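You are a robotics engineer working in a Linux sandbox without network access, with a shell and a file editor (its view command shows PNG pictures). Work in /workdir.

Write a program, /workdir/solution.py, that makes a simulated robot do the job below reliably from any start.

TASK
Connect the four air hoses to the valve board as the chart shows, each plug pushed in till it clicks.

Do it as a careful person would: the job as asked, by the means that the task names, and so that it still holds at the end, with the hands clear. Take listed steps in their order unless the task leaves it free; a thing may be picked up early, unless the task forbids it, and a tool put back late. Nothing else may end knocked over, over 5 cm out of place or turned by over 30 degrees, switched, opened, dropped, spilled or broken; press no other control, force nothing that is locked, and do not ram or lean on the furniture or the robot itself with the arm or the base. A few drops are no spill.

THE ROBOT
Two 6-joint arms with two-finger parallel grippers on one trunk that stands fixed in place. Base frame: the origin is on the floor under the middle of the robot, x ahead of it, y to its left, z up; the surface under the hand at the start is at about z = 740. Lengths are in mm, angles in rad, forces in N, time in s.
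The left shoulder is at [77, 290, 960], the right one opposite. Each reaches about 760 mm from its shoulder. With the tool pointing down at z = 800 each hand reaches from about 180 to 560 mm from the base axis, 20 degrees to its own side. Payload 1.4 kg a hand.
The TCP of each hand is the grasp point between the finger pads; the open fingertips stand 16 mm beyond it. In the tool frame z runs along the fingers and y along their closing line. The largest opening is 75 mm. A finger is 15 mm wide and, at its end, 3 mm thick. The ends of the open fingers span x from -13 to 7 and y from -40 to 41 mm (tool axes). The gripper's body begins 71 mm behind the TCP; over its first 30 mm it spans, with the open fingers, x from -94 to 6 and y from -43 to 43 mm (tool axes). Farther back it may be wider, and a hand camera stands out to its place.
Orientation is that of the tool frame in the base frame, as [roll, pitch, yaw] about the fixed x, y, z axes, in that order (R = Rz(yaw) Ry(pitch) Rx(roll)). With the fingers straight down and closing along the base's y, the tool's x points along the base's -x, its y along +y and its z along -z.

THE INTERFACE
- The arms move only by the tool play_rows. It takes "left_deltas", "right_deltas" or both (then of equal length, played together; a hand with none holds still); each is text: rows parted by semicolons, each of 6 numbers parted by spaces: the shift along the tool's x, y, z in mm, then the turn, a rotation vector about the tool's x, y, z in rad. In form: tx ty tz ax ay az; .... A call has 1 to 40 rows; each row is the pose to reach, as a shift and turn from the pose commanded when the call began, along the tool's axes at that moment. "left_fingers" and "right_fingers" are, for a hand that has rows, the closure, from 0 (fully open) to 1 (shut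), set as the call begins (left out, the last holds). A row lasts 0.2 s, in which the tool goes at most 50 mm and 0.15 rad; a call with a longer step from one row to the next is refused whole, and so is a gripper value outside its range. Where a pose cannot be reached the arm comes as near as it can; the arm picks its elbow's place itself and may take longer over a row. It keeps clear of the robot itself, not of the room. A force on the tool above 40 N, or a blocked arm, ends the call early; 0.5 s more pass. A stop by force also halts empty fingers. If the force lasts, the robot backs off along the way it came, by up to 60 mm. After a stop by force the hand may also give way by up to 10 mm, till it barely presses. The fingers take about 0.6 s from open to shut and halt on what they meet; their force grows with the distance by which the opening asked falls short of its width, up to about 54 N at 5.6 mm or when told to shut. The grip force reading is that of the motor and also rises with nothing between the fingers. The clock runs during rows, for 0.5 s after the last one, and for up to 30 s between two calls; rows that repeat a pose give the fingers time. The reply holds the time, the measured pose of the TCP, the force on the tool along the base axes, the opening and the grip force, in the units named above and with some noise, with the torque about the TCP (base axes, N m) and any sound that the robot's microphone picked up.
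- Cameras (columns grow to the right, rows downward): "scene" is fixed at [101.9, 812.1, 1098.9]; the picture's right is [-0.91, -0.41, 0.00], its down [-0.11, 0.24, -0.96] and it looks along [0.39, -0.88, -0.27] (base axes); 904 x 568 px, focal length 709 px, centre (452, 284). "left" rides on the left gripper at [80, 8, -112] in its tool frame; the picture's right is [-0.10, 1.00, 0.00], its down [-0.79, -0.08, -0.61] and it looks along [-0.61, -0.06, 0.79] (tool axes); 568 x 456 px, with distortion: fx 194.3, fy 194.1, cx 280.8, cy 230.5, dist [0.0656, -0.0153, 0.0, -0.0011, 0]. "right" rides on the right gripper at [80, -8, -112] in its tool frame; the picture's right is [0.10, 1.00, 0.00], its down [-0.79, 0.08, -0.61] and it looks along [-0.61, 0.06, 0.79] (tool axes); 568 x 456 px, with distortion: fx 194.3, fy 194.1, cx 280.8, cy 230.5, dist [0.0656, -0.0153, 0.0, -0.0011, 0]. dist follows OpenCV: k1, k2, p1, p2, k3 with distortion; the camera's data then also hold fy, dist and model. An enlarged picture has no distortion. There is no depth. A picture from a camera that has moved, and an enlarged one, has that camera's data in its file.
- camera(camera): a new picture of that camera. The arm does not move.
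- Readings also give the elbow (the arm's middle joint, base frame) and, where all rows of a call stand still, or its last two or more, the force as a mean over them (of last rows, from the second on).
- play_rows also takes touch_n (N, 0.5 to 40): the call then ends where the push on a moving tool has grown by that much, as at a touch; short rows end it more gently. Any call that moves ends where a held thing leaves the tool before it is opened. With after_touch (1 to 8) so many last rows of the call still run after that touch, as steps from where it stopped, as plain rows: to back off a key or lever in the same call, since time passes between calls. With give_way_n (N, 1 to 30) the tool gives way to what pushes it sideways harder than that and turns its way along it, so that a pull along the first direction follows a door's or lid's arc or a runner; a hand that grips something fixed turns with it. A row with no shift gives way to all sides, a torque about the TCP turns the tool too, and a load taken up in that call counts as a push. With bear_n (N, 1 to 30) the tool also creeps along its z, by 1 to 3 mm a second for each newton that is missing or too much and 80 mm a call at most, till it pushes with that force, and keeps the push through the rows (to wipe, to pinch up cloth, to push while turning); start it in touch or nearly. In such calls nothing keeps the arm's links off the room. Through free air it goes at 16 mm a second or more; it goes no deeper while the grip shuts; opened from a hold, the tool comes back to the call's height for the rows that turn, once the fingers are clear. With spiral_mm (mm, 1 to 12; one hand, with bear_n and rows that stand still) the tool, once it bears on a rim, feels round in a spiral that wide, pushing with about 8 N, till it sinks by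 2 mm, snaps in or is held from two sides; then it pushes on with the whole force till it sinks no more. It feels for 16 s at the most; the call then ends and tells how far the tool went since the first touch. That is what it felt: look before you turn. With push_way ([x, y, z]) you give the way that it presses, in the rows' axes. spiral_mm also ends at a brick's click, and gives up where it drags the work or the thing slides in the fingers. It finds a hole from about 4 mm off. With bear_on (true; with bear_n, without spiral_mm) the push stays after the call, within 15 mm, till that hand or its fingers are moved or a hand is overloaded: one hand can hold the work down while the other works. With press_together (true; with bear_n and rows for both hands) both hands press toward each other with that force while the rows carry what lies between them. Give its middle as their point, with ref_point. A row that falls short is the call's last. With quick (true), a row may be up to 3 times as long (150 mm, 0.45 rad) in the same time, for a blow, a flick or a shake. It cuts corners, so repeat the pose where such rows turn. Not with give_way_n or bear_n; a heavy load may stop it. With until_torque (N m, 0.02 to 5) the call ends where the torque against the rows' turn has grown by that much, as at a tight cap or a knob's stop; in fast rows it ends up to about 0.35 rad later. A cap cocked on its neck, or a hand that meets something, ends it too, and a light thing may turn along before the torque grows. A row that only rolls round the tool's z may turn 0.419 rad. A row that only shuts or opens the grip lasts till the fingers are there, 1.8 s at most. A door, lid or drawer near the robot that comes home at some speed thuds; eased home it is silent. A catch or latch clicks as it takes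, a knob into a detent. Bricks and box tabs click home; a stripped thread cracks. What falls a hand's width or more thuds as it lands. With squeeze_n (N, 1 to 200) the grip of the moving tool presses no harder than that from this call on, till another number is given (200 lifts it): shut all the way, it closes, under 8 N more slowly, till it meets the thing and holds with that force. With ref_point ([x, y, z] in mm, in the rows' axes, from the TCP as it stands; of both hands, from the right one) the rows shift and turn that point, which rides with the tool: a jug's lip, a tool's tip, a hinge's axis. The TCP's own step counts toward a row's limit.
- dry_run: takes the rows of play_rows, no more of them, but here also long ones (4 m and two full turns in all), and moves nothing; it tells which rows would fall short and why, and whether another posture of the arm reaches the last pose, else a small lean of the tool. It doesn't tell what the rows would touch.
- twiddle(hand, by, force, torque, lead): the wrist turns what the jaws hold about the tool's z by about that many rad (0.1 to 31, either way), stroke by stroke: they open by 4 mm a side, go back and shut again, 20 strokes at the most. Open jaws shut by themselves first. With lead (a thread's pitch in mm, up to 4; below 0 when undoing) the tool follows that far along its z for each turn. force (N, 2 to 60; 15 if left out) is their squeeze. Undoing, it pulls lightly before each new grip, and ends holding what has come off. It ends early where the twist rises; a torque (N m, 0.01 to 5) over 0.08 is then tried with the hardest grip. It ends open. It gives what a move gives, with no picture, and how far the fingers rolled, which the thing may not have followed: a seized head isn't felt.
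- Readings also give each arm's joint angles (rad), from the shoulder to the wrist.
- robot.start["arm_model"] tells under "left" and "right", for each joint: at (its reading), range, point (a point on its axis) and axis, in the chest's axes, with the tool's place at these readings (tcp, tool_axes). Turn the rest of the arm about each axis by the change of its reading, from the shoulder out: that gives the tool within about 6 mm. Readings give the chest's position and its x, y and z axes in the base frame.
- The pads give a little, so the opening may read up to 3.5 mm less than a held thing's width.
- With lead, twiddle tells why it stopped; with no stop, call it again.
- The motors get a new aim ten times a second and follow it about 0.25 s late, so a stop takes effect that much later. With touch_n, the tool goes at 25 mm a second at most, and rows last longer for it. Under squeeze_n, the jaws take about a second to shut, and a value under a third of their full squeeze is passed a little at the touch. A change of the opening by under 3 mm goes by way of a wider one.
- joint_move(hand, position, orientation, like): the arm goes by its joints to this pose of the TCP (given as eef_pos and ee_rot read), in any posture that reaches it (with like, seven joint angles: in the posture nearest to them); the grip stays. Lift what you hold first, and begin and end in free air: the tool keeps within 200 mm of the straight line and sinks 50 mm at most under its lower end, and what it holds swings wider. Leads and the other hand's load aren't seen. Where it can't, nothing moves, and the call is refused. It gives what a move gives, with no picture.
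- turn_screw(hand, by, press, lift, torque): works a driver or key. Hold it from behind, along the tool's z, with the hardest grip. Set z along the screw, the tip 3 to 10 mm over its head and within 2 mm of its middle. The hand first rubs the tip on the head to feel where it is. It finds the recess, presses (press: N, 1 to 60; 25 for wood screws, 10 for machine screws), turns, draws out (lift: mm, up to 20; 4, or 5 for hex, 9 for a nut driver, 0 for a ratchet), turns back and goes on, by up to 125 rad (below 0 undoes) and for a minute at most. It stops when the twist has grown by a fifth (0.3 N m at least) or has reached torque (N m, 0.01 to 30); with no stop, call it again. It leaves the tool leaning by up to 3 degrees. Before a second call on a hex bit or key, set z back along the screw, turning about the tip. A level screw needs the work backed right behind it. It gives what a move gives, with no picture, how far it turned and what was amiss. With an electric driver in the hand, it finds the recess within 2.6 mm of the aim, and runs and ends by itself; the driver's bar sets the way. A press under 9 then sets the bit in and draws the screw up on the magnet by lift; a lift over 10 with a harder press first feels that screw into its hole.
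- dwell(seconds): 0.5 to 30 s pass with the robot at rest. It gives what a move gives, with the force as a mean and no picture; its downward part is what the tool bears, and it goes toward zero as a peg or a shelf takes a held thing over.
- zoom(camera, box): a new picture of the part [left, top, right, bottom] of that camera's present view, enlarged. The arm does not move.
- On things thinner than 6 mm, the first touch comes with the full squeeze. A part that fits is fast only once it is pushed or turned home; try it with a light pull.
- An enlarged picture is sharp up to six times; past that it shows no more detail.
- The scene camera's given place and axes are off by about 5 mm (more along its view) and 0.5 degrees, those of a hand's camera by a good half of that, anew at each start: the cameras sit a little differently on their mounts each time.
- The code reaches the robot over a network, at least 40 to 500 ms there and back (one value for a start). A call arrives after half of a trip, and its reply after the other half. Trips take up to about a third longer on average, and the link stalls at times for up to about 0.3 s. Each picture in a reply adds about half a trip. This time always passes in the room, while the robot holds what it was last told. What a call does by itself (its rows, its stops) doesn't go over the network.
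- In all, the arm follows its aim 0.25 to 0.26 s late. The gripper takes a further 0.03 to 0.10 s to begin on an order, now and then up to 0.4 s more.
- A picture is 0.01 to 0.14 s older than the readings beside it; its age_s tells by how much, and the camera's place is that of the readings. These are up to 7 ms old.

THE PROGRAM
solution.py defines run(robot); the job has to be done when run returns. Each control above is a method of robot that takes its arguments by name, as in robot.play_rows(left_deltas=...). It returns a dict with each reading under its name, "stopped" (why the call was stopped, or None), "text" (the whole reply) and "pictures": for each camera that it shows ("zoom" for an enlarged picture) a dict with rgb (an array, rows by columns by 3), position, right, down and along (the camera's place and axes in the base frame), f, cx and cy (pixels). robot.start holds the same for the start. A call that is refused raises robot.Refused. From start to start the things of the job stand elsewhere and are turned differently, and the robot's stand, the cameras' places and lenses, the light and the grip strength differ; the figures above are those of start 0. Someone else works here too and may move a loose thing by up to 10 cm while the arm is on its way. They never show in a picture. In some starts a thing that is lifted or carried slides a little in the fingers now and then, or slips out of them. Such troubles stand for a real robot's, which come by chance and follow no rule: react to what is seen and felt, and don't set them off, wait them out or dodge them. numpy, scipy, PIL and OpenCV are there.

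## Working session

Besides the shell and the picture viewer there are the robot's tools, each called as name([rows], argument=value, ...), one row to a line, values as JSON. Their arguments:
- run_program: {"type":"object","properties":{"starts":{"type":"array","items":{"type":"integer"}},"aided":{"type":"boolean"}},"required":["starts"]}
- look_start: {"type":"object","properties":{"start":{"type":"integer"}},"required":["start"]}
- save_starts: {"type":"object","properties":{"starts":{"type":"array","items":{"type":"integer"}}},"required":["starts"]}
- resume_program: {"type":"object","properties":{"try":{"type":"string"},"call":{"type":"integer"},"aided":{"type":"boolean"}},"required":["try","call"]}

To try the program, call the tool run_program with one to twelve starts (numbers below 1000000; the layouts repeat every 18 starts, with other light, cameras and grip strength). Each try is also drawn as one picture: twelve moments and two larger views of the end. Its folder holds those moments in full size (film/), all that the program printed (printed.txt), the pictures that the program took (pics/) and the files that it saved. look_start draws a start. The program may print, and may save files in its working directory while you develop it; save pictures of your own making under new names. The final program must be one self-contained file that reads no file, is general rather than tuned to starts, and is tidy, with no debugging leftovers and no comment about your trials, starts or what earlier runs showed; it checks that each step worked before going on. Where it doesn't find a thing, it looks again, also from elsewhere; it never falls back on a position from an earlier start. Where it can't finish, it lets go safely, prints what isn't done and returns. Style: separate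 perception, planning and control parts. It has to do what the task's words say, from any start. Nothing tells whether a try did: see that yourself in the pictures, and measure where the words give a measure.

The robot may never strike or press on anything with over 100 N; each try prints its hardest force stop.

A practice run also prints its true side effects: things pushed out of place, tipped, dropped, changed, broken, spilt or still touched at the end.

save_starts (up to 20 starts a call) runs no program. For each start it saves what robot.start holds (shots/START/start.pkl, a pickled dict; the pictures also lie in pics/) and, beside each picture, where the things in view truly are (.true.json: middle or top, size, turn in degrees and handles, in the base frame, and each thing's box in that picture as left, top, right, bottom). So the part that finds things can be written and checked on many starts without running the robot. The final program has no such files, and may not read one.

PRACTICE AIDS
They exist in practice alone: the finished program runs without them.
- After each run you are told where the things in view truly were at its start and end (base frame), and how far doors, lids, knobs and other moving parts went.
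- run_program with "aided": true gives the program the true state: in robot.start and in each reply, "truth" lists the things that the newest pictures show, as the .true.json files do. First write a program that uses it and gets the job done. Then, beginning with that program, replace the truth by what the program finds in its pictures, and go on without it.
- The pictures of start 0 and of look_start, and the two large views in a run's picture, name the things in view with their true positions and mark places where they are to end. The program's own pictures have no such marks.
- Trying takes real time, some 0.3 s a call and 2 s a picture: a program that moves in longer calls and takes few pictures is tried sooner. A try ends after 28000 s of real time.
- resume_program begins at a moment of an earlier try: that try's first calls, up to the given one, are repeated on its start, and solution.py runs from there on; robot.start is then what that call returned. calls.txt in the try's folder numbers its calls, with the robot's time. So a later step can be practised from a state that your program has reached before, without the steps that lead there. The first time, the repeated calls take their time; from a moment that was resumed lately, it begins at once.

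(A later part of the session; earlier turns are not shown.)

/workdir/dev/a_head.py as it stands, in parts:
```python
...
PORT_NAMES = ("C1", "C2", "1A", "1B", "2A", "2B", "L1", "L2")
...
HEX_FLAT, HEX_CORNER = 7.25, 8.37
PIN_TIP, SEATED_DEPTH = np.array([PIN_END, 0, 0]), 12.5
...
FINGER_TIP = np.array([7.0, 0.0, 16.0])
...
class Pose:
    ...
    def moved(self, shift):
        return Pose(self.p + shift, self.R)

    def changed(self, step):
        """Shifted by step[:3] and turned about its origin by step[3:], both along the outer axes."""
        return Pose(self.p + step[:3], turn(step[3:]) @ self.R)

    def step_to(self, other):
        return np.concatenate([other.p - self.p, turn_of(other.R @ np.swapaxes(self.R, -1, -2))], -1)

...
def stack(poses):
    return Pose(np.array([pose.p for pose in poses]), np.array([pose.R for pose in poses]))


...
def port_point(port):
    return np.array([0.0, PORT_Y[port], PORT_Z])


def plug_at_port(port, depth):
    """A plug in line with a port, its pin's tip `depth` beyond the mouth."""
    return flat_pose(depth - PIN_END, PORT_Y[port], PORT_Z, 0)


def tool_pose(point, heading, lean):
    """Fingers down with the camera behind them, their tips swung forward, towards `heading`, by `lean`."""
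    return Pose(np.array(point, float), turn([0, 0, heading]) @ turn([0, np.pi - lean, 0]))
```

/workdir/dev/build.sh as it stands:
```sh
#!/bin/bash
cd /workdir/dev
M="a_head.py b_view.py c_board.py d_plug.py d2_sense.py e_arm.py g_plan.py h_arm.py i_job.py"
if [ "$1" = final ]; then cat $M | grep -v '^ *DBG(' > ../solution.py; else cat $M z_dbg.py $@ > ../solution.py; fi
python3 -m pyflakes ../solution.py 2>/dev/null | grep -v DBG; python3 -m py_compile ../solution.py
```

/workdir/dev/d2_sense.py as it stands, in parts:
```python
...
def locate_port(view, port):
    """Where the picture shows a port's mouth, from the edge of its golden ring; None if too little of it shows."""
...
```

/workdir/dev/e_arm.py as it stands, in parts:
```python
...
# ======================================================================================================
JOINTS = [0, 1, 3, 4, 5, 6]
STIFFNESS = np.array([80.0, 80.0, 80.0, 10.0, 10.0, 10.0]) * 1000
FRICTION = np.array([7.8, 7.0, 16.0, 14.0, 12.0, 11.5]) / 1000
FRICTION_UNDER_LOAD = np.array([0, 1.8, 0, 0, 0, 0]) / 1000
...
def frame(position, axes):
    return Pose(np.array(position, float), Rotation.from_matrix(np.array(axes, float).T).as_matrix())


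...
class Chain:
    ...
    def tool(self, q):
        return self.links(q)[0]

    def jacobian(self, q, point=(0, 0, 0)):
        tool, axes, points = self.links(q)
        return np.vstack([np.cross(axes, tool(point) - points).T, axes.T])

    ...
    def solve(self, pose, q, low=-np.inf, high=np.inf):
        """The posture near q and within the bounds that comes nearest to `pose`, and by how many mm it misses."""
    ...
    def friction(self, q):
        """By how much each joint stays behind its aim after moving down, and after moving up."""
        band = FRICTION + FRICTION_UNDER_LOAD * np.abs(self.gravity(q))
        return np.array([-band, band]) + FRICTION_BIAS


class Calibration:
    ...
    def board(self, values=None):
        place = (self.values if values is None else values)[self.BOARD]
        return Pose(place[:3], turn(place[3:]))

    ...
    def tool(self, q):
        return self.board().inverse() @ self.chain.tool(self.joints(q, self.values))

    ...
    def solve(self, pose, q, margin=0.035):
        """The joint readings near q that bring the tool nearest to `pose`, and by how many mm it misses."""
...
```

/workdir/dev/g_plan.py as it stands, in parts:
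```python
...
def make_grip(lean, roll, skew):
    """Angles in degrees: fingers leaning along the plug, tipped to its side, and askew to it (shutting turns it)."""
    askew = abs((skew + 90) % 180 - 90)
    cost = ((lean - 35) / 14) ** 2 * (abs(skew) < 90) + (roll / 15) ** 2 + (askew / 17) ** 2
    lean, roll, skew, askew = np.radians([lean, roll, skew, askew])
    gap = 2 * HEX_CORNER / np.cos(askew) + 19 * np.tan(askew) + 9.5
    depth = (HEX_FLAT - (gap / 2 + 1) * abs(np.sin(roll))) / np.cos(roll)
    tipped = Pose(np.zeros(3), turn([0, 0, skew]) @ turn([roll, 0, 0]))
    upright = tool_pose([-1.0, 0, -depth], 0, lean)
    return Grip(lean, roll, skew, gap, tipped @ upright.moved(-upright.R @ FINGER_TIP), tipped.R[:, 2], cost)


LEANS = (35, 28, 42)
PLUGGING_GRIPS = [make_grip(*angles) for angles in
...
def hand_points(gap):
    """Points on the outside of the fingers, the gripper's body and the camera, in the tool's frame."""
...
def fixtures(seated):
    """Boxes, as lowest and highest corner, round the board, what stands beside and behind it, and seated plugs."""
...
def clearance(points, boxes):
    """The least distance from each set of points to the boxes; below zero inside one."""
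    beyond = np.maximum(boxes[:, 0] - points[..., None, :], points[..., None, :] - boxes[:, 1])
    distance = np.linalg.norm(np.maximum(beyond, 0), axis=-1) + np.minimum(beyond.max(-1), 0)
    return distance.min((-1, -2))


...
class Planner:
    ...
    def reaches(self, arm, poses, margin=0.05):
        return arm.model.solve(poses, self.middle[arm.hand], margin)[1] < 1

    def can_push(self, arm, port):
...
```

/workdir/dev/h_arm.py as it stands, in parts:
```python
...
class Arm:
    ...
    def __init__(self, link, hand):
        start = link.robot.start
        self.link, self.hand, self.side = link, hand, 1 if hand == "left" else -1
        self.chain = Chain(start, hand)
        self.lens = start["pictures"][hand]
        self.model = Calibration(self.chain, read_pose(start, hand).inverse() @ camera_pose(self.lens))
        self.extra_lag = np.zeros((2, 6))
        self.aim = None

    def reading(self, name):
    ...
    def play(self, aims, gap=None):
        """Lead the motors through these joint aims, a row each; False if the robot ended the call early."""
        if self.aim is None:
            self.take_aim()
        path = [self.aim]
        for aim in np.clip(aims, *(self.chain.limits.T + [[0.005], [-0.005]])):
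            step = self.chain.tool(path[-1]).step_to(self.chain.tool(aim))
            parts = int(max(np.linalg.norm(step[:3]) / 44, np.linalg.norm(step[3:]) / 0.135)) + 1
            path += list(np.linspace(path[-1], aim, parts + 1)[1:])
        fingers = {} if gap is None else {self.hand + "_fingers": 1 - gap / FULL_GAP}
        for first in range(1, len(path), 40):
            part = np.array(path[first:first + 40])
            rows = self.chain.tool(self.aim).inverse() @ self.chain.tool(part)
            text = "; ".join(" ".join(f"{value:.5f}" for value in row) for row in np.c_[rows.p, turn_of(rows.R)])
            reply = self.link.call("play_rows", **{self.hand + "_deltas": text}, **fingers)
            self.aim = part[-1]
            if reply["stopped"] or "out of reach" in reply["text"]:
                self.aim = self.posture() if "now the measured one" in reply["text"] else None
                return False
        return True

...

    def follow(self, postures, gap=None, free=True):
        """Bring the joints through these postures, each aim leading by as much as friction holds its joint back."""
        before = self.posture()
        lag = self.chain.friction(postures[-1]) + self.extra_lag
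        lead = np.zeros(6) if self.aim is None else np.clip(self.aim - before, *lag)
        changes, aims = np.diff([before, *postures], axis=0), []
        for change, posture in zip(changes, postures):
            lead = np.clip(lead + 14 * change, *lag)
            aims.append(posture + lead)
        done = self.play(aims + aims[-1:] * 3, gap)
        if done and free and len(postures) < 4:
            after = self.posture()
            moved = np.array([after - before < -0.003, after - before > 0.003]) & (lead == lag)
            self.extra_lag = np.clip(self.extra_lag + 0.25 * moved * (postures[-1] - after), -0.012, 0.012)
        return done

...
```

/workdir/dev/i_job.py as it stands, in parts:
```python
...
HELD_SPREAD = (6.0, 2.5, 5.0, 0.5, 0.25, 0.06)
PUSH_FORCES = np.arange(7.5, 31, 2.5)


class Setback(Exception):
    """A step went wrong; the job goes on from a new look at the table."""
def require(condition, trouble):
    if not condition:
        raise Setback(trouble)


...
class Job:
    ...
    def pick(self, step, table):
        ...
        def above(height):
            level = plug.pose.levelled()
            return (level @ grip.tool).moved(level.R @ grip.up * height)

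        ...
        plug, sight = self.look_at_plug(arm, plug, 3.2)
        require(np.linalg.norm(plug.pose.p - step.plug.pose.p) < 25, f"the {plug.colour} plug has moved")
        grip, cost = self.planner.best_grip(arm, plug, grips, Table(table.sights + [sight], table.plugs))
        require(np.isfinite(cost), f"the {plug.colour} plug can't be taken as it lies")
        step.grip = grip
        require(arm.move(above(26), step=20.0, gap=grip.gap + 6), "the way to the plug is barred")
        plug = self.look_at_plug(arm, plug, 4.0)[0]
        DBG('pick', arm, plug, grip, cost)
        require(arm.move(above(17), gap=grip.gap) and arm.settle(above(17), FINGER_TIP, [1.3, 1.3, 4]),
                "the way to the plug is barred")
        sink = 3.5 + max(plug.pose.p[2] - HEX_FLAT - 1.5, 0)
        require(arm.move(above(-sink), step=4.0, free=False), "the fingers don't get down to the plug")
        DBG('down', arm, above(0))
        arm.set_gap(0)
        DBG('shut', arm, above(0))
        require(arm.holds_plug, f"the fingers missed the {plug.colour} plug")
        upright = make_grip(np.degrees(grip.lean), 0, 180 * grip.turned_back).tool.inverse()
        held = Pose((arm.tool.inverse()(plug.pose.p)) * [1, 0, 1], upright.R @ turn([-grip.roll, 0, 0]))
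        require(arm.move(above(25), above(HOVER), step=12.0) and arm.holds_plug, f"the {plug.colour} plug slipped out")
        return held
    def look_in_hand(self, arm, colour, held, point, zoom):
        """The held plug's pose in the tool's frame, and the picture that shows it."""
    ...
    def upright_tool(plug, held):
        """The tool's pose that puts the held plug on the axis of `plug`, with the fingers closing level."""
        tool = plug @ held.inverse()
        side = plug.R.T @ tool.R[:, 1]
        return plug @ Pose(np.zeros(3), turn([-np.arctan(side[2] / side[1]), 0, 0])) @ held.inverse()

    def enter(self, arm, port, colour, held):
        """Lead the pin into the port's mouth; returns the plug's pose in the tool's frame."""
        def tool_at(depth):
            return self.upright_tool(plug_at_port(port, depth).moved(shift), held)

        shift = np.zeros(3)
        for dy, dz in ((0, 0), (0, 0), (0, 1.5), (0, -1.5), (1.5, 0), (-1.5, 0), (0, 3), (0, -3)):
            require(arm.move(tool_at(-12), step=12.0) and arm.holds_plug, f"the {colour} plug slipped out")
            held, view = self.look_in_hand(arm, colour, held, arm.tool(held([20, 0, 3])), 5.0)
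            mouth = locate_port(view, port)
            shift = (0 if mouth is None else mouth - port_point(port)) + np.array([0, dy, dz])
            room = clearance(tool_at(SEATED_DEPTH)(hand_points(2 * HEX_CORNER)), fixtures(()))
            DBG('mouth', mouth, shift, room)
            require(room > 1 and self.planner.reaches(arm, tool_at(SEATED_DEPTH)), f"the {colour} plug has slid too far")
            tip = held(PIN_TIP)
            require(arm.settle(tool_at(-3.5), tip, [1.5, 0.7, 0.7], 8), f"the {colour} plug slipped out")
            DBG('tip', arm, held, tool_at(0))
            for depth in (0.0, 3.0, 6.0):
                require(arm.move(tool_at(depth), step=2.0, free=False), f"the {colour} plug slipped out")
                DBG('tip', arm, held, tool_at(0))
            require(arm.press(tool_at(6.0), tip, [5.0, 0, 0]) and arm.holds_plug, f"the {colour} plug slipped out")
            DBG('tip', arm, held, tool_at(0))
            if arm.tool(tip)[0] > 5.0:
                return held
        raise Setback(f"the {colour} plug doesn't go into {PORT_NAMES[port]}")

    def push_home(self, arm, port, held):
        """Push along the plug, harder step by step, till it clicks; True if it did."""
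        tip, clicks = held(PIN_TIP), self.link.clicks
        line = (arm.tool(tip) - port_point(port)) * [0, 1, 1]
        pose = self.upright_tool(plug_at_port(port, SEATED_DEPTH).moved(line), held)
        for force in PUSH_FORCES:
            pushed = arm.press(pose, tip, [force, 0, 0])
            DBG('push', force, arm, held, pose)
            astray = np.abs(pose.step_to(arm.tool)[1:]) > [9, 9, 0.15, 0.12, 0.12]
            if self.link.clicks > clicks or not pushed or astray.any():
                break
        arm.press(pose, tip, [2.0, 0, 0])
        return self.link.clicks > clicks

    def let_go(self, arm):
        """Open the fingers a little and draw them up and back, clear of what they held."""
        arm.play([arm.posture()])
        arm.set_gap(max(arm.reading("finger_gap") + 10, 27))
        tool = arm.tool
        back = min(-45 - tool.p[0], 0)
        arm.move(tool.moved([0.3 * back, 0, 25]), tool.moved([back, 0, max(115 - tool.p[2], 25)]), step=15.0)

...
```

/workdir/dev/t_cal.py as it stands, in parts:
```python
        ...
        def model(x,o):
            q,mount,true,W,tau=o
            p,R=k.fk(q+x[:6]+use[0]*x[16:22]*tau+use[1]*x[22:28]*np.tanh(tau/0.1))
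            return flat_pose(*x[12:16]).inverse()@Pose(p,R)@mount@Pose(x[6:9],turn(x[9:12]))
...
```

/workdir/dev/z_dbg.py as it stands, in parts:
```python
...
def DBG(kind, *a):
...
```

```bash
cd /workdir/dev; python3 - <<'E'
import re
s=open('h_arm.py').read()
s=s.replace("        self.extra_lag = np.zeros((2, 6))\n","")
s=s.replace('''                self.aim = self.posture() if "now the measured one" in reply["text"] else None
''','''                self.aim = None
''')
i=s.index("    def follow(self")
s=s[:i]+'''    def leading(self, postures):
        """Aims for these postures, each leading by as much as friction holds its joint back."""
        before = self.posture()
        lag = self.chain.friction(postures[-1])
        lead = np.zeros(6) if self.aim is None else np.clip(self.aim - before, *lag)
        aims = []
        for change, posture in zip(np.diff([before, *postures], axis=0), postures):
            lead = np.clip(lead + 14 * change, *lag)
            aims.append(posture + lead)
        return np.array(aims)

    def move(self, *poses, step=35.0, gap=None):
        """Go along straight lines through `poses`; False if they are out of reach or the robot stopped."""
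        q = self.posture()
        here, postures = self.model.tool(q), []
        for pose in poses:
            way = here.step_to(pose)
            parts = int(max(np.linalg.norm(way[:3]), 290 * np.linalg.norm(way[3:])) / step) + 1
            for share in np.arange(1, parts + 1) / parts:
                q, miss = self.model.solve(here.changed(way * share), q)
                if miss > 30:
                    return False
                postures.append(q)
            here = pose
        return self.play(self.leading(postures + postures[-1:] * 2), gap)

    def travel(self, pose, height=115.0, **options):
        """Go to `pose` by way of a height at which the fingers pass over everything."""
        ends = [end.moved([0, 0, height - end.p[2]]) for end in (self.tool, pose) if end.p[2] < height - 5]
        return self.move(*ends, pose, **options)

    def settle(self, pose, point, within, gap=None):
        """Bring a point of the tool to where `pose` has it, to `within` along the board's axes if it can."""
        goal = pose
        for _ in range(4):
            if not self.move(goal, step=6.0, gap=gap):
                return False
            error = pose(point) - self.tool(point)
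            if np.all(np.abs(error) < within):
                break
            goal = pose.moved(np.clip(0.5 * (goal.p - pose.p + error), -5, 5))
        return True

    def push_lead(self, q, point):
        """By how much the aims have to lead for a point of the tool to push towards the board with one newton."""
        return self.chain.jacobian(q, point)[:3].T @ self.model.board().R[:, 0] / STIFFNESS

    def press(self, pose, point, forces):
        """Hold `pose` while a point of the tool pushes towards the board with one force after the other."""
        q = self.model.solve(pose, self.posture())[0]
        return self.play(q + np.outer(forces, self.push_lead(q, point)))

    def rub(self, poses, point, force, sway):
        """Go through `poses`, pushing towards the board and swaying the wrist from side to side."""
        postures = self.model.solve(stack(poses), self.posture())[0]
        forces = force * np.minimum(np.arange(1, len(poses) + 1) / 2, 1)
        aims = self.leading(postures) + np.outer(forces, self.push_lead(postures[0], point))
        aims[:, WRIST_YAW] += sway * np.resize([0, 1, 0, -1], len(poses))
        return self.play(aims)
'''
open('h_arm.py','w').write(s)

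s=open('e_arm.py').read()
s=s.replace("JOINTS = [0, 1, 3, 4, 5, 6]\n","JOINTS = [0, 1, 3, 4, 5, 6]\nELBOW, WRIST_YAW = 2, 4\n")
open('e_arm.py','w').write(s)

s=open('g_plan.py').read()
s=s.replace("tool_pose([-1.0, 0, -depth], 0, lean)","tool_pose([-2.5, 0, -depth], 0, lean)")
s=s.replace('''        return arm.model.solve(poses, self.middle[arm.hand], margin)[1] < 1
''','''        q, miss = arm.model.solve(poses, self.middle[arm.hand], margin)
        return (miss < 1) & (q[..., ELBOW] > 0.5)
''')
s=s.replace("LEANS = (35, 28, 42)","LEANS = (36, 30, 42)").replace("((lean - 35) / 14) ** 2","((lean - 37) / 10) ** 2")
open('g_plan.py','w').write(s)

s=open('i_job.py').read()
s=s.replace("PUSH_FORCES = np.arange(7.5, 31, 2.5)\n",'''# The heights, about the port's, at which the pin is rubbed over the face to find the mouth.
SHORT_SWEEP = np.r_[3.5, 3.5, np.linspace(3.5, -4, 11)]
LONG_SWEEP = np.interp(np.arange(37), [0, 2, 9, 27, 36], [1, 1, 8, -7, 2])
RUB_FORCE, ENTRY_FORCE, PUSH_FORCES = 4.0, 13.0, (24.0, 28.0, 32.0)
ENTERED_DEPTH = 7.3
''')
s=s.replace('''        require(arm.move(above(17), gap=grip.gap) and arm.settle(above(17), FINGER_TIP, [1.3, 1.3, 4]),
                "the way to the plug is barred")
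''','''        require(arm.settle(above(16), FINGER_TIP, [2, 2, 4], grip.gap), "the way to the plug is barred")
''')
s=s.replace(", free=False","")
i=s.index("    def enter(self"); j=s.index("    def let_go(self")
s=s[:i]+'''    def enter(self, arm, port, colour, held):
        """Lead the pin into the port's mouth; returns the plug's pose in the tool's frame."""
        def tool_at(depth, height=0.0):
            return self.upright_tool(plug_at_port(port, depth).moved(shift + [0, 0, height]), held)

        shift, slipped = np.zeros(3), f"the {colour} plug slipped out"
        for sweep in (SHORT_SWEEP, LONG_SWEEP, SHORT_SWEEP, LONG_SWEEP, LONG_SWEEP):
            require(arm.move(tool_at(-24, 3), step=12.0) and arm.holds_plug, slipped)
            if arm.tool(held(PIN_TIP))[0] > 0:
                return held
            require(arm.move(tool_at(-11, 3), step=6.0) and arm.holds_plug, slipped)
            held, view = self.look_in_hand(arm, colour, held, arm.tool(held([20, 0, 3])), 5.0)
            mouth = locate_port(view, port)
            shift = shift if mouth is None else mouth - port_point(port)
            room = clearance(tool_at(SEATED_DEPTH)(hand_points(2 * HEX_CORNER)), fixtures(()))
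            DBG('mouth', mouth, shift, room)
            require(room > 1 and self.planner.reaches(arm, tool_at(SEATED_DEPTH)), f"the {colour} plug has slid too far")
            tip = held(PIN_TIP)
            require(arm.settle(tool_at(-3.5, sweep[0]), tip, [3, 2.5, 2]), slipped)
            DBG('tip', arm, held, tool_at(0))
            require(arm.rub([tool_at(2, height) for height in sweep], tip, RUB_FORCE, 0.065), slipped)
            DBG('tip', arm, held, tool_at(0))
            require(self.shove(arm, port, held, ENTRY_FORCE) and arm.holds_plug, slipped)
            DBG('tip', arm, held, tool_at(0))
            if arm.tool(tip)[0] > ENTERED_DEPTH:
                return held
        raise Setback(f"the {colour} plug doesn't go into {PORT_NAMES[port]}")

    def shove(self, arm, port, held, force):
        """Push along the plug for a moment, and ease off again."""
        tip = held(PIN_TIP)
        line = (arm.tool(tip) - port_point(port)) * [0, 1, 1]
        pose = self.upright_tool(plug_at_port(port, 4 + 0.4 * force).moved(line), held)
        return arm.press(pose, tip, [force, force, force, 3.0, 3.0])

    def push_home(self, arm, port, held):
        """Push the plug, harder each time, till it clicks; True if it did."""
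        clicks = self.link.clicks
        for force in PUSH_FORCES:
            pushed = self.shove(arm, port, held, force)
            DBG('push', force, arm, held, self.upright_tool(plug_at_port(port, 0), held))
            if self.link.clicks > clicks or not pushed:
                break
        return self.link.clicks > clicks

'''+s[j:]
open('i_job.py','w').write(s)
E
grep -n "free" *.py | grep -v "^p\|^ctl\|^x"; ./build.sh
```

```text
(no output)
```

run_program(starts=[18], aided=true)

```text
start 18: the program ran to its end; ended at 587 s after 283 calls; force stops 0; side effects: none; picture: runs/017_start18/film.png
truly, at the start (base frame, mm): blue air hose middle [399.0, -84.0, 743.0]; blue hose plug middle [392.0, 97.0, 747.0], turned 84.0 degrees; blue hose plug middle [406.0, -264.0, 747.0], turned 81.0 degrees; red air hose middle [318.0, -56.0, 743.0]; red hose plug middle [302.0, 124.0, 747.0], turned 97.0 degrees; red hose plug middle [335.0, -235.0, 747.0], turned 78.0 degrees; yellow air hose middle [353.0, 144.0, 743.0]; yellow hose plug middle [356.0, 325.0, 747.0], turned 79.0 degrees; yellow hose plug middle [350.0, -36.0, 747.0], turned 78.0 degrees; green air hose middle [425.0, 19.0, 743.0]; green hose plug middle [439.0, 199.0, 747.0], turned 71.0 degrees; green hose plug middle [410.0, -161.0, 747.0], turned 83.0 degrees; blue handle middle [311.0, -345.0, 757.0], turned 84.0 degrees; yellow handle middle [347.0, -345.0, 757.0], turned 84.0 degrees; black handle middle [383.0, -345.0, 757.0], turned 84.0 degrees; handle board middle [383.0, -345.0, 745.0], turned -90.0 degrees
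truly, at the end (base frame, mm): blue air hose middle [380.0, 84.0, 764.0]; blue hose plug middle [467.0, 144.0, 786.0], turned -90.0 degrees; blue hose plug middle [467.0, 75.0, 786.0], turned 91.0 degrees; red air hose middle [382.0, 124.0, 772.0]; red hose plug middle [466.0, 25.0, 786.0], turned 87.0 degrees; red hose plug middle [467.0, 196.0, 786.0], turned 134.0 degrees; yellow air hose middle [377.0, -115.0, 770.0]; yellow hose plug middle [466.0, -25.0, 786.0], turned -91.0 degrees; yellow hose plug middle [466.0, -196.0, 786.0], turned -72.0 degrees; green air hose middle [370.0, -103.0, 765.0]; green hose plug middle [466.0, -75.0, 786.0], turned 90.0 degrees; green hose plug middle [466.0, -144.0, 786.0], turned -74.0 degrees; blue handle middle [311.0, -345.0, 757.0], turned 84.0 degrees; yellow handle middle [347.0, -345.0, 757.0], turned 84.0 degrees; black handle middle [383.0, -345.0, 757.0], turned 84.0 degrees; handle board middle [383.0, -345.0, 745.0], turned -90.0 degrees
truly, parts that move: air supply valve turns from 0 (shut) to 90 (open) degrees: 90 at the start, 90 to 90 on the way, 90 at the end; pressure knob turns from 0 (shut) to 180 (open) degrees: 90 at the start, 90 to 90 on the way, 90 at the end
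Chart: C1 red, C2 blue, 1A blue, 1B red, 2A yellow, 2B green, L1 green, L2 yellow
The green hose has clicked into 2B.
The green hose has clicked into L1.
The blue hose has clicked into 1A.
The blue hose has clicked into C2.
The yellow hose has clicked into 2A.
The yellow hose has clicked into L2.
The red hose has clicked into 1B.
The red hose has clicked into C1.
All four hoses are connected.
```

```bash
cd /workdir/dev; ls -la; cat build.sh; wc -l *.py; ls ../runs
```

```text
total 236
drwxr-xr-x 2 agent agent  4096 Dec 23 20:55 .
drwxr-xr-x 9 agent agent  4096 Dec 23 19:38 ..
-rw-r--r-- 1 agent agent  5364 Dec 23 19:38 a_head.py
-rw-r--r-- 1 agent agent  2829 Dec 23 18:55 b_view.py
-rw-r--r-- 1 agent agent  2037 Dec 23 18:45 base.py
-rwxr-xr-x 1 agent agent   337 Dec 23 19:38 build.sh
-rw-r--r-- 1 agent agent  9888 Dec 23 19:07 c_board.py
-rw-r--r-- 1 agent agent  2993 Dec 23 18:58 ctl0.py
-rw-r--r-- 1 agent agent  6771 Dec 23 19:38 d2_sense.py
-rw-r--r-- 1 agent agent  8219 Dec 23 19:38 d_plug.py
-rw-r--r-- 1 agent agent   713 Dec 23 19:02 dbg.py
-rw-r--r-- 1 agent agent  1153 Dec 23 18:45 e1.py
-rw-r--r-- 1 agent agent   988 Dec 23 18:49 e2.py
-rw-r--r-- 1 agent agent  1574 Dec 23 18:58 e3.py
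-rw-r--r-- 1 agent agent  7070 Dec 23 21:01 e_arm.py
-rw-r--r-- 1 agent agent   788 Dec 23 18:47 fit1.py
-rw-r--r-- 1 agent agent   772 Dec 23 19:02 fit2.py
-rw-r--r-- 1 agent agent 10756 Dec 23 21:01 g_plan.py
-rw-r--r-- 1 agent agent  1347 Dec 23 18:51 geo1.py
-rw-r--r-- 1 agent agent  1460 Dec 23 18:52 geo2.py
-rw-r--r-- 1 agent agent  1302 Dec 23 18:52 geo3.py
-rw-r--r-- 1 agent agent   973 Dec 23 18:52 geo4.py
-rw-r--r-- 1 agent agent  1495 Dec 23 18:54 glyph.py
-rw-r--r-- 1 agent agent  7667 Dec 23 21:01 h_arm.py
-rw-r--r-- 1 agent agent 14764 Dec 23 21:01 i_job.py
-rw-r--r-- 1 agent agent  2505 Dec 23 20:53 ld.py
-rw-r--r-- 1 agent agent   848 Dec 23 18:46 mont.py
-rw-r--r-- 1 agent agent  3123 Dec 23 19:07 p1.py
-rw-r--r-- 1 agent agent   522 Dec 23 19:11 p2.py
-rw-r--r-- 1 agent agent  3588 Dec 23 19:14 p3.py
-rw-r--r-- 1 agent agent   509 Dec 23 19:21 p4.py
-rw-r--r-- 1 agent agent   727 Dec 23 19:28 p5.py
-rw-r--r-- 1 agent agent  1528 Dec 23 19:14 pc.py
-rw-r--r-- 1 agent agent  1413 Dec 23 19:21 pr.py
-rw-r--r-- 1 agent agent   988 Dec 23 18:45 reach.py
-rw-r--r-- 1 agent agent   910 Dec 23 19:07 rec.py
-rw-r--r-- 1 agent agent   488 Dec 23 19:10 show.py
-rw-r--r-- 1 agent agent  3811 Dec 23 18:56 t_ba.py
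-rw-r--r-- 1 agent agent  1742 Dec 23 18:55 t_board.py
-rw-r--r-- 1 agent agent  2092 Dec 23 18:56 t_cal.py
-rw-r--r-- 1 agent agent  1090 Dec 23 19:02 t_plug.py
-rw-r--r-- 1 agent agent   818 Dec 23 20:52 tr.py
-rw-r--r-- 1 agent agent  1325 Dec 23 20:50 x1.py
-rw-r--r-- 1 agent agent  2538 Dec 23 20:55 x2.py
-rw-r--r-- 1 agent agent  3202 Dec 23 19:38 z_dbg.py
-rw-r--r-- 1 agent agent  1460 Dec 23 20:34 z_res.py
#!/bin/bash
cd /workdir/dev
M="a_head.py b_view.py c_board.py d_plug.py d2_sense.py e_arm.py g_plan.py h_arm.py i_job.py"
if [ "$1" = final ]; then cat $M | grep -v '^ *DBG(' > ../solution.py; else cat $M z_dbg.py $@ > ../solution.py; fi
python3 -m pyflakes ../solution.py 2>/dev/null | grep -v DBG; python3 -m py_compile ../solution.py
   142 a_head.py
    77 b_view.py
    43 base.py
   203 c_board.py
    51 ctl0.py
   130 d2_sense.py
   153 d_plug.py
    12 dbg.py
    23 e1.py
    15 e2.py
    29 e3.py
   141 e_arm.py
    17 fit1.py
    13 fit2.py
   196 g_plan.py
    21 geo1.py
    30 geo2.py
    24 geo3.py
    15 geo4.py
    28 glyph.py
   153 h_arm.py
   293 i_job.py
    37 ld.py
    21 mont.py
    46 p1.py
    11 p2.py
    57 p3.py
     9 p4.py
    11 p5.py
    23 pc.py
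    18 pr.py
    23 reach.py
    17 rec.py
    11 show.py
    67 t_ba.py
    28 t_board.py
    32 t_cal.py
    21 t_plug.py
    14 tr.py
    21 x1.py
    35 x2.py
    53 z_dbg.py
    23 z_res.py
  2387 total
002_start10
003_start0
004_start10
004_start13
005_start10
006_start0
007_start0
008_start18
009_start18
010_start18
011_start25
011_start3
012_start18
013_start18
014_start18
015_start18
016_start18
017_start18
```

```bash
cd /workdir/dev; cat a_head.py b_view.py c_board.py
```

```text
"""Connect the four air hoses to the valve board as its chart shows.

Everything is worked out in the board's frame: the origin lies on the table under the middle of the row of
ports, x points into the board, y to the left and z up.  Lengths are in mm, angles in rad, forces in N.
"""
import itertools
from dataclasses import dataclass, field

import cv2
import numpy as np
from scipy import ndimage
from scipy.optimize import least_squares
from scipy.spatial.transform import Rotation

# ======================================================================================================
# The parts and the hand
# ======================================================================================================
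HANDS = ("left", "right")
COLOURS = ("red", "yellow", "green", "blue")
TABLE_Z = 740.0

PORT_NAMES = ("C1", "C2", "1A", "1B", "2A", "2B", "L1", "L2")
PORT_Y = np.array([196.0, 144.0, 75.0, 25.0, -25.0, -75.0, -144.0, -196.0])
PORT_Z = 45.0
RING_RADII = (5.0, 9.9)
PLATE_FRONT, PLATE_TOP, PLATE_HALF = -4.0, 8.0, 216.0
BLOCK_TOP = 84.0
BLOCK_SPANS = ((-212.0, -180.0), (-160.0, -128.0), (-98.0, 98.0), (128.0, 160.0), (180.0, 212.0))

# The lettering over the ports: pen strokes of each sign, and for each port the two signs' left ends,
# their base line over the port and their size.
STROKES = {
    "1": ([(1.1, 10), (5, 12.2), (5, 1)], [(1, 1), (8.3, 1)]),
    "2": ([(1.4, 9.9), (2.5, 11.5), (4.9, 12.1), (7.1, 11.5), (8.1, 9.6), (7, 7.4), (2.5, 3.4), (1.2, 1), (8.4, 1)],),
    "A": ([(1.4, 1), (6.4, 12), (11.5, 1)], [(3.2, 4.1), (9.6, 4.1)]),
    "B": ([(8, 6.8), (10.6, 5.2), (10.7, 2.5), (8.2, 1), (1.3, 1), (1.3, 12), (7.8, 12), (10, 11), (10.1, 9), (8, 6.9),
           (1.3, 6.8)],),
    "C": ([(11.2, 9.9), (9.4, 11.6), (6.6, 12.1), (3.6, 11.3), (1.8, 9), (1.3, 6.5), (1.8, 4), (3.6, 1.7), (6.6, 0.9),
           (9.4, 1.4), (11.3, 3.4)],),
    "L": ([(1.4, 12), (1.4, 1), (9.2, 1)],),
}
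LETTERING = ((-11.9, 2.4, 20.6, 1.0), (-11.9, 2.2, 20.6, 1.0), (-11.7, -1.2, 20.7, 1.0), (-11.6, -0.6, 20.6, 1.0),
             (-11.9, -1.2, 20.6, 1.0), (-12.0, -0.5, 20.5, 1.0), (-10.9, 1.6, 20.1, 1.07), (-10.7, 1.0, 20.1, 1.07))
LABEL_RISE, LABEL_FRONT = 27.0, -0.25

# A plug along its own x, from the middle of its coloured body.
BODY_HALF, NUT_END, PIN_END, COLLAR_END = 10.85, 18.3, 31.3, -19.5
HEX_FLAT, HEX_CORNER = 7.25, 8.37
PIN_TIP, SEATED_DEPTH = np.array([PIN_END, 0, 0]), 12.5
HOSE_SPAN = 290.0  # from a port to the other plug of its hose, when the hose is drawn out

# The hand in the tool's frame: for each depth along the fingers, how far a finger reaches along -x and how thick it is.
FINGER_DEPTHS = (-71.0, -54.0, -40.0, -16.0, 0.0, 16.0)
FINGER_FRONTS = (-94.0, -75.0, -48.0, -27.0, -15.0, -4.0)
FINGER_THICKNESS = (29.0, 22.0, 16.0, 6.6, 4.5, 2.5)
FINGER_TIP = np.array([7.0, 0.0, 16.0])
CAMERA_MIDDLE, CAMERA_HALF = np.array([86.0, 0.0, -120.0]), np.array([15.0, 22.0, 15.0])
FULL_GAP = 75.0


# ======================================================================================================
# Geometry
# ======================================================================================================
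def turn(vector):
    return cv2.Rodrigues(np.asarray(vector, float))[0]


def turn_of(matrix):
    return Rotation.from_matrix(matrix).as_rotvec()


def apply(matrix, vector):
    return (matrix @ vector[..., None])[..., 0]


def unit(vector):
    return vector / np.linalg.norm(vector)


def wrap(angle):
    return (angle + np.pi) % (2 * np.pi) - np.pi


@dataclass
class Pose:
    """A rigid frame, or a row of them: its origin p and its axes, the columns of R."""
    p: np.ndarray
    R: np.ndarray

    def __matmul__(self, other):
        return Pose(self.p + apply(self.R, other.p), self.R @ other.R)

    def __call__(self, points):
        return np.asarray(points, float) @ np.swapaxes(self.R, -1, -2) + self.p

    def __getitem__(self, index):
        return Pose(self.p[index], self.R[index])

    def inverse(self):
        back = np.swapaxes(self.R, -1, -2)
        return Pose(-apply(back, self.p), back)

    def moved(self, shift):
        return Pose(self.p + shift, self.R)

    def changed(self, step):
        """Shifted by step[:3] and turned about its origin by step[3:], both along the outer axes."""
        return Pose(self.p + step[:3], turn(step[3:]) @ self.R)

    def step_to(self, other):
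        return np.concatenate([other.p - self.p, turn_of(other.R @ np.swapaxes(self.R, -1, -2))], -1)

    @property
    def heading(self):
        return np.arctan2(self.R[..., 1, 0], self.R[..., 0, 0])

    def levelled(self):
        return flat_pose(*self.p, self.heading)


def stack(poses):
    return Pose(np.array([pose.p for pose in poses]), np.array([pose.R for pose in poses]))


def flat_pose(x, y, z, heading):
    return Pose(np.array([x, y, z], float), turn([0, 0, heading]))


def port_point(port):
    return np.array([0.0, PORT_Y[port], PORT_Z])


def plug_at_port(port, depth):
    """A plug in line with a port, its pin's tip `depth` beyond the mouth."""
    return flat_pose(depth - PIN_END, PORT_Y[port], PORT_Z, 0)


def tool_pose(point, heading, lean):
    """Fingers down with the camera behind them, their tips swung forward, towards `heading`, by `lean`."""
    return Pose(np.array(point, float), turn([0, 0, heading]) @ turn([0, np.pi - lean, 0]))


# ======================================================================================================
# Perception: pictures
# ======================================================================================================
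@dataclass
class View:
    """A picture without distortion and the pose of its camera (x right, y down, z ahead)."""
    rgb: np.ndarray
    camera: Pose
    f: float
    centre: np.ndarray

    def seen_from(self, camera):
        return View(self.rgb, camera, self.f, self.centre)

    def pixels(self, points):
        local = (np.asarray(points, float) - self.camera.p) @ self.camera.R
        depth = np.where(local[..., 2:] > 1.0, local[..., 2:], 1e-3)
        return local[..., :2] / depth * self.f + self.centre

    def rays(self, pixels):
        flat = (np.asarray(pixels, float) - self.centre) / self.f
        return np.concatenate([flat, np.ones_like(flat[..., :1])], -1) @ self.camera.R.T

    def on_plane(self, pixels, axis, level):
        rays = self.rays(pixels)
        return self.camera.p + rays * ((level - self.camera.p[axis]) / rays[..., axis:axis + 1])

    def shows(self, pixels, margin=1.0):
        size = np.array(self.rgb.shape[1::-1]) - 1
        return ((pixels >= margin) & (pixels <= size - margin)).all(-1)


def sample(image, pixels, outside=0.0):
    pixels = np.clip(pixels, -1e4, 1e4).astype(np.float32)
    return cv2.remap(image, pixels[..., 0], pixels[..., 1], cv2.INTER_LINEAR, borderValue=(outside,) * 4)


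def goldness(rgb):
    rgb = rgb.astype(np.float32)
    return (0.5 * (rgb[..., 0] + rgb[..., 1]) - rgb[..., 2]) / (rgb.sum(-1) + 30)


def brightness(rgb):
    return np.log(rgb.astype(np.float32).mean(-1) + 20)


def peak_offset(before, at, after):
    """Where, between three samples, the parabola through them has its top."""
    bend = np.minimum(before - 2 * at + after, -1e-9)
    return np.clip(0.5 * (before - after) / bend, -1, 1)


def fit(residuals, start, prior_mean, prior_weight, steps, scale=1.5, rounds=8):
    """Robust Gauss-Newton with a Gaussian prior; `residuals` are in standard deviations.

    Returns the solution, its information matrix and its residuals.
    """
    x = np.array(start, float)
    for _ in range(rounds):
        r = residuals(x)
        jacobian = np.stack([(residuals(x + step) - r) / step.sum() for step in np.diag(steps)], 1)
        weighted = jacobian.T / (1 + (r / scale) ** 2)
        information = weighted @ jacobian + prior_weight
        change = -np.linalg.solve(information, weighted @ r + prior_weight @ (x - prior_mean))
        x += change
        if np.all(np.abs(change) < steps):
            break
    return x, information, residuals(x)


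def prior(*sigmas):
    return np.diag(1 / np.square(np.hstack(sigmas)))


POSE_STEPS = np.array([1e-2, 1e-2, 1e-2, 1e-4, 1e-4, 1e-4])


# ======================================================================================================
# Perception: the camera's pose from the board
# ======================================================================================================
@dataclass
class Mark:
    """A flat pattern on the board's face."""
    port: int
    ring: bool
    point: np.ndarray
    pattern: np.ndarray


MARK_SCALE = 2.5


def draw_mark(width, height, paint):
    fine = 8
    canvas = np.zeros((int(height * MARK_SCALE) * fine, int(width * MARK_SCALE) * fine), np.uint8)
    scale = MARK_SCALE * fine

    def place(points):
        return np.rint(np.array(points) * [scale, -scale] + (np.array(canvas.shape[::-1]) - 1) / 2).astype(np.int32)

    paint(canvas, place, scale)
    small = cv2.resize(canvas, None, fx=1 / fine, fy=1 / fine, interpolation=cv2.INTER_AREA)
    return cv2.GaussianBlur(small.astype(np.float32) / 255, (0, 0), 0.9)


def board_marks():
    def ring(canvas, place, scale):
        across, up = np.meshgrid(*(np.arange(n) - (n - 1) / 2 for n in canvas.shape[::-1]))
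        radius = np.hypot(across, up) / scale
        canvas[(radius > RING_RADII[0]) & (radius < RING_RADII[1])] = 255

    def label(port):
        def paint(canvas, place, scale):
            *lefts, base, size = LETTERING[port]
            canvas[:] = 255
            for sign, left in zip(PORT_NAMES[port], lefts):
                lines = [place(np.array(line) * size + [left, base - LABEL_RISE]) for line in STROKES[sign]]
                cv2.polylines(canvas, lines, False, 0, int(2.4 * size * scale))
        return paint

    marks = []
    for port, y in enumerate(PORT_Y):
        marks.append(Mark(port, True, np.array([0, y, PORT_Z]), draw_mark(25, 25, ring)))
        marks.append(Mark(port, False, np.array([LABEL_FRONT, y, PORT_Z + LABEL_RISE]), draw_mark(28, 17, label(port))))
    return marks


MARKS = board_marks()


def face_grid(point, shape, margin):
    """Points of the board's face around `point`, as a picture of `shape` with `margin` more pixels all round."""
    down, across = (np.arange(-margin, n + margin) - (n - 1) / 2 for n in shape)
    y, z = np.meshgrid(point[1] - across / MARK_SCALE, point[2] - down / MARK_SCALE)
    return np.stack([np.full_like(y, point[0]), y, z], -1)


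def mark_scores(view, layers, mark, reach):
    """How well the mark matches when shifted over the face by up to `reach`; None if it is out of the picture."""
    margin = int(reach * MARK_SCALE)
    pixels = view.pixels(face_grid(mark.point, mark.pattern.shape, margin))
    shown = view.shows(pixels)
    if not (shown[margin:-margin, margin:-margin].all() if reach < 6 else shown.mean() > 0.3):
        return None
    layer = layers[mark.ring]
    patch = sample(layer, pixels, float(layer.mean()))
    patch += np.resize(np.float32([0.004, -0.004, 0.0]), patch.shape)
    return cv2.matchTemplate(patch, mark.pattern, cv2.TM_CCOEFF_NORMED)


def best_shift(scores):
    """The best score and its shift on the face, as a vector of the board's frame."""
    row, column = np.unravel_index(scores[1:-1, 1:-1].argmax(), np.array(scores.shape) - 2)
    around = scores[row:row + 3, column:column + 3]
    middle = (scores.shape[0] - 3) / 2
    shift = np.array([0, middle - column - peak_offset(*around[1]), middle - row - peak_offset(*around[:, 1])])
    return (around[1, 1] if around[1, 1] >= around.max() else 0.0), shift / MARK_SCALE


def match_marks(view, layers, marks, reach, least):
    found = []
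    for mark in marks:
        scores = mark_scores(view, layers, mark, reach)
        if scores is not None:
            score, shift = best_shift(scores)
            if score > least:
                found.append((mark, view.pixels(mark.point + shift)))
    return found


def match_edges(view, light, reach):
    """Points of the dark plate's foot and of the blocks' feet, with the pixels where these edges are seen."""
    along = np.arange(-206.0, 207.0, 8.0)
    on_block = [y for y in along if any(low + 5 < y < high - 5 for low, high in BLOCK_SPANS)]
    points = np.array([(PLATE_FRONT, y, -0.5) for y in along] + [(0.0, y, PLATE_TOP) for y in on_block])
    sign = np.r_[-np.ones(len(along)), np.ones(len(on_block))]
    rise = np.arange(-reach - 1, reach + 1.01, 0.25)
    pixels = view.pixels(points[:, None] + rise[:, None] * [0, 0, 1])
    profile = ndimage.gaussian_filter1d(np.exp(sample(light, pixels)), 1.5, axis=1)
    slope = (profile[:, 2:] - profile[:, :-2]) * sign[:, None]
    rows, top = np.arange(len(points)), slope[:, 1:-1].argmax(1) + 1
    bright, dark = (profile[rows, np.clip(top + 1 + side * 6 * sign.astype(int), 0, len(rise) - 1)] for side in (1, -1))
    good = view.shows(pixels).all(1) & (bright > 1.5 * dark) & (top > 2) & (top < len(rise) - 5)
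    seen = rise[top + 1] + 0.25 * peak_offset(slope[rows, top - 1], slope[rows, top], slope[rows, top + 1])
    return points[good], view.pixels(points + seen[:, None] * [0, 0, 1])[good]


def solve_camera(view, guess, spread, found, edges=None):
    """The camera pose that explains the matches best, held loosely to `guess`."""
    points, pixels = np.array([mark.point for mark, _ in found]), np.array([pixel for _, pixel in found])
    noise = 0.15 + 0.1 * view.f / np.linalg.norm(points - view.camera.p, axis=1, keepdims=True)

    def residuals(step):
        trial = view.seen_from(guess.changed(step))
        errors = ((trial.pixels(points) - pixels) / noise).ravel()
        if edges is None or not len(edges[0]):
            return errors
        rays = trial.rays(edges[1])
        height = trial.camera.p[2] + rays[:, 2] * (edges[0][:, 0] - trial.camera.p[0]) / rays[:, 0]
        return np.r_[errors, (height - edges[0][:, 2]) / 0.6]

    weight = prior([spread[0]] * 3, [spread[1]] * 3)
    step = fit(residuals, guess.step_to(view.camera), np.zeros(6), weight, POSE_STEPS, 12.0, 4)[0]
    step, information, errors = fit(residuals, step, np.zeros(6), weight, POSE_STEPS)
    agree = np.abs(errors[:2 * len(found)]).reshape(-1, 2).max(1) < 4
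    return view.seen_from(guess.changed(step)), information - weight, [f for f, ok in zip(found, agree) if ok]


@dataclass
class Fix:
    """A view whose camera was placed by the board's marks."""
    view: View
    information: np.ndarray
    marks: list


def track_board(view, spread=(8.0, 0.04), plugged=(), reach=24.0):
    """Correct a view's camera pose, which is good to about `spread`, by the board; None if too little shows."""
    layers = {True: goldness(view.rgb), False: brightness(view.rgb)}
    marks = [mark for mark in MARKS if not (mark.ring and mark.port in plugged)]
    guess = view.camera
    maps = [scores for scores in (mark_scores(view, layers, mark, reach) for mark in marks) if scores is not None]
    if len(maps) < 3:
        return None
    votes = sum(cv2.blur(cv2.dilate(np.clip(scores - 0.45, 0, 1), np.ones((9, 9))), (7, 7)) for scores in maps)
    view = view.seen_from(guess.moved(-best_shift(votes)[1]))
    for window, least, with_edges in ((5.5, 0.68, False), (4.0, 0.68, True), (2.0, 0.75, True)):
        found = match_marks(view, layers, marks, window, least)
        if len(found) < 3:
            return None
        edges = match_edges(view, layers[False], window) if with_edges else None
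        view, information, found = solve_camera(view, guess, spread, found, edges)
    ports = {mark.port for mark, _ in found}
    if len(found) < 3 or len(ports) < 2 or sum(not mark.ring for mark, _ in found) < 2:
        return None
    return Fix(view, information, found)


def ring_pixels(rgb):
    """The middles of all golden rings in a picture."""
    gold = cv2.GaussianBlur(goldness(rgb), (0, 0), 0.7)
    middles = []
    for level in np.arange(0.06, 0.26, 0.02):
        outlines, tree = cv2.findContours((gold > level).astype(np.uint8), cv2.RETR_CCOMP, cv2.CHAIN_APPROX_NONE)
        for outline, (_, _, child, parent) in zip(outlines, [] if tree is None else tree[0]):
            if parent >= 0 or child < 0 or len(outline) < 24:
                continue
            middle, (short, long), _ = cv2.fitEllipse(outline)
            oval = abs(cv2.contourArea(outline) / (np.pi * short * long / 4 + 1e-9) - 1) < 0.06 and short > 0.4 * long
            if oval and all(np.hypot(*np.subtract(middle, other)) > 6 for other in middles):
                middles.append(middle)
    return np.array(middles).reshape(-1, 2)


def find_board(view):
    """Place a camera by the board from nothing but its height over the table and its rough tilt."""
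    pixels = ring_pixels(view.rgb)
    pixels = pixels[view.rays(pixels)[:, 2] < -0.05]
    spots = view.on_plane(pixels, 2, PORT_Z) @ [1, 1j, 0]
    guesses = []
    for (i, j), (a, b) in itertools.product(itertools.permutations(range(len(spots)), 2),
                                            itertools.combinations(range(len(PORT_Y)), 2)):
        scale = (spots[i] - spots[j]) / (1j * (PORT_Y[a] - PORT_Y[b]))
        if b - a < 3 or not 0.65 < abs(scale) < 1.6 or abs(np.angle(scale)) > 1.0:
            continue
        origin = spots[i] - scale * 1j * PORT_Y[a]
        gaps = np.abs((origin + scale * 1j * PORT_Y)[:, None] - spots) / abs(scale)
        hits = gaps.min(1) < 10
        if hits.sum() >= 4:
            guesses.append((gaps.min(1)[hits].mean() / 10 - hits.sum(), origin, scale, hits, gaps.argmin(1)))
    for _, origin, scale, hits, nearest in sorted(guesses, key=lambda guess: guess[0])[:6]:
        camera = flat_pose(origin.real, origin.imag, 0, np.angle(scale)).inverse() @ view.camera
        found = [(MARKS[2 * port], pixels[nearest[port]]) for port in np.flatnonzero(hits)]
        rough = solve_camera(view.seen_from(camera), camera, (40.0, 0.05), found)[0]
        fix = track_board(rough, (20.0, 0.08), reach=8.0)
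        if fix is not None and len(fix.marks) >= 9:
            return fix
    return None
```

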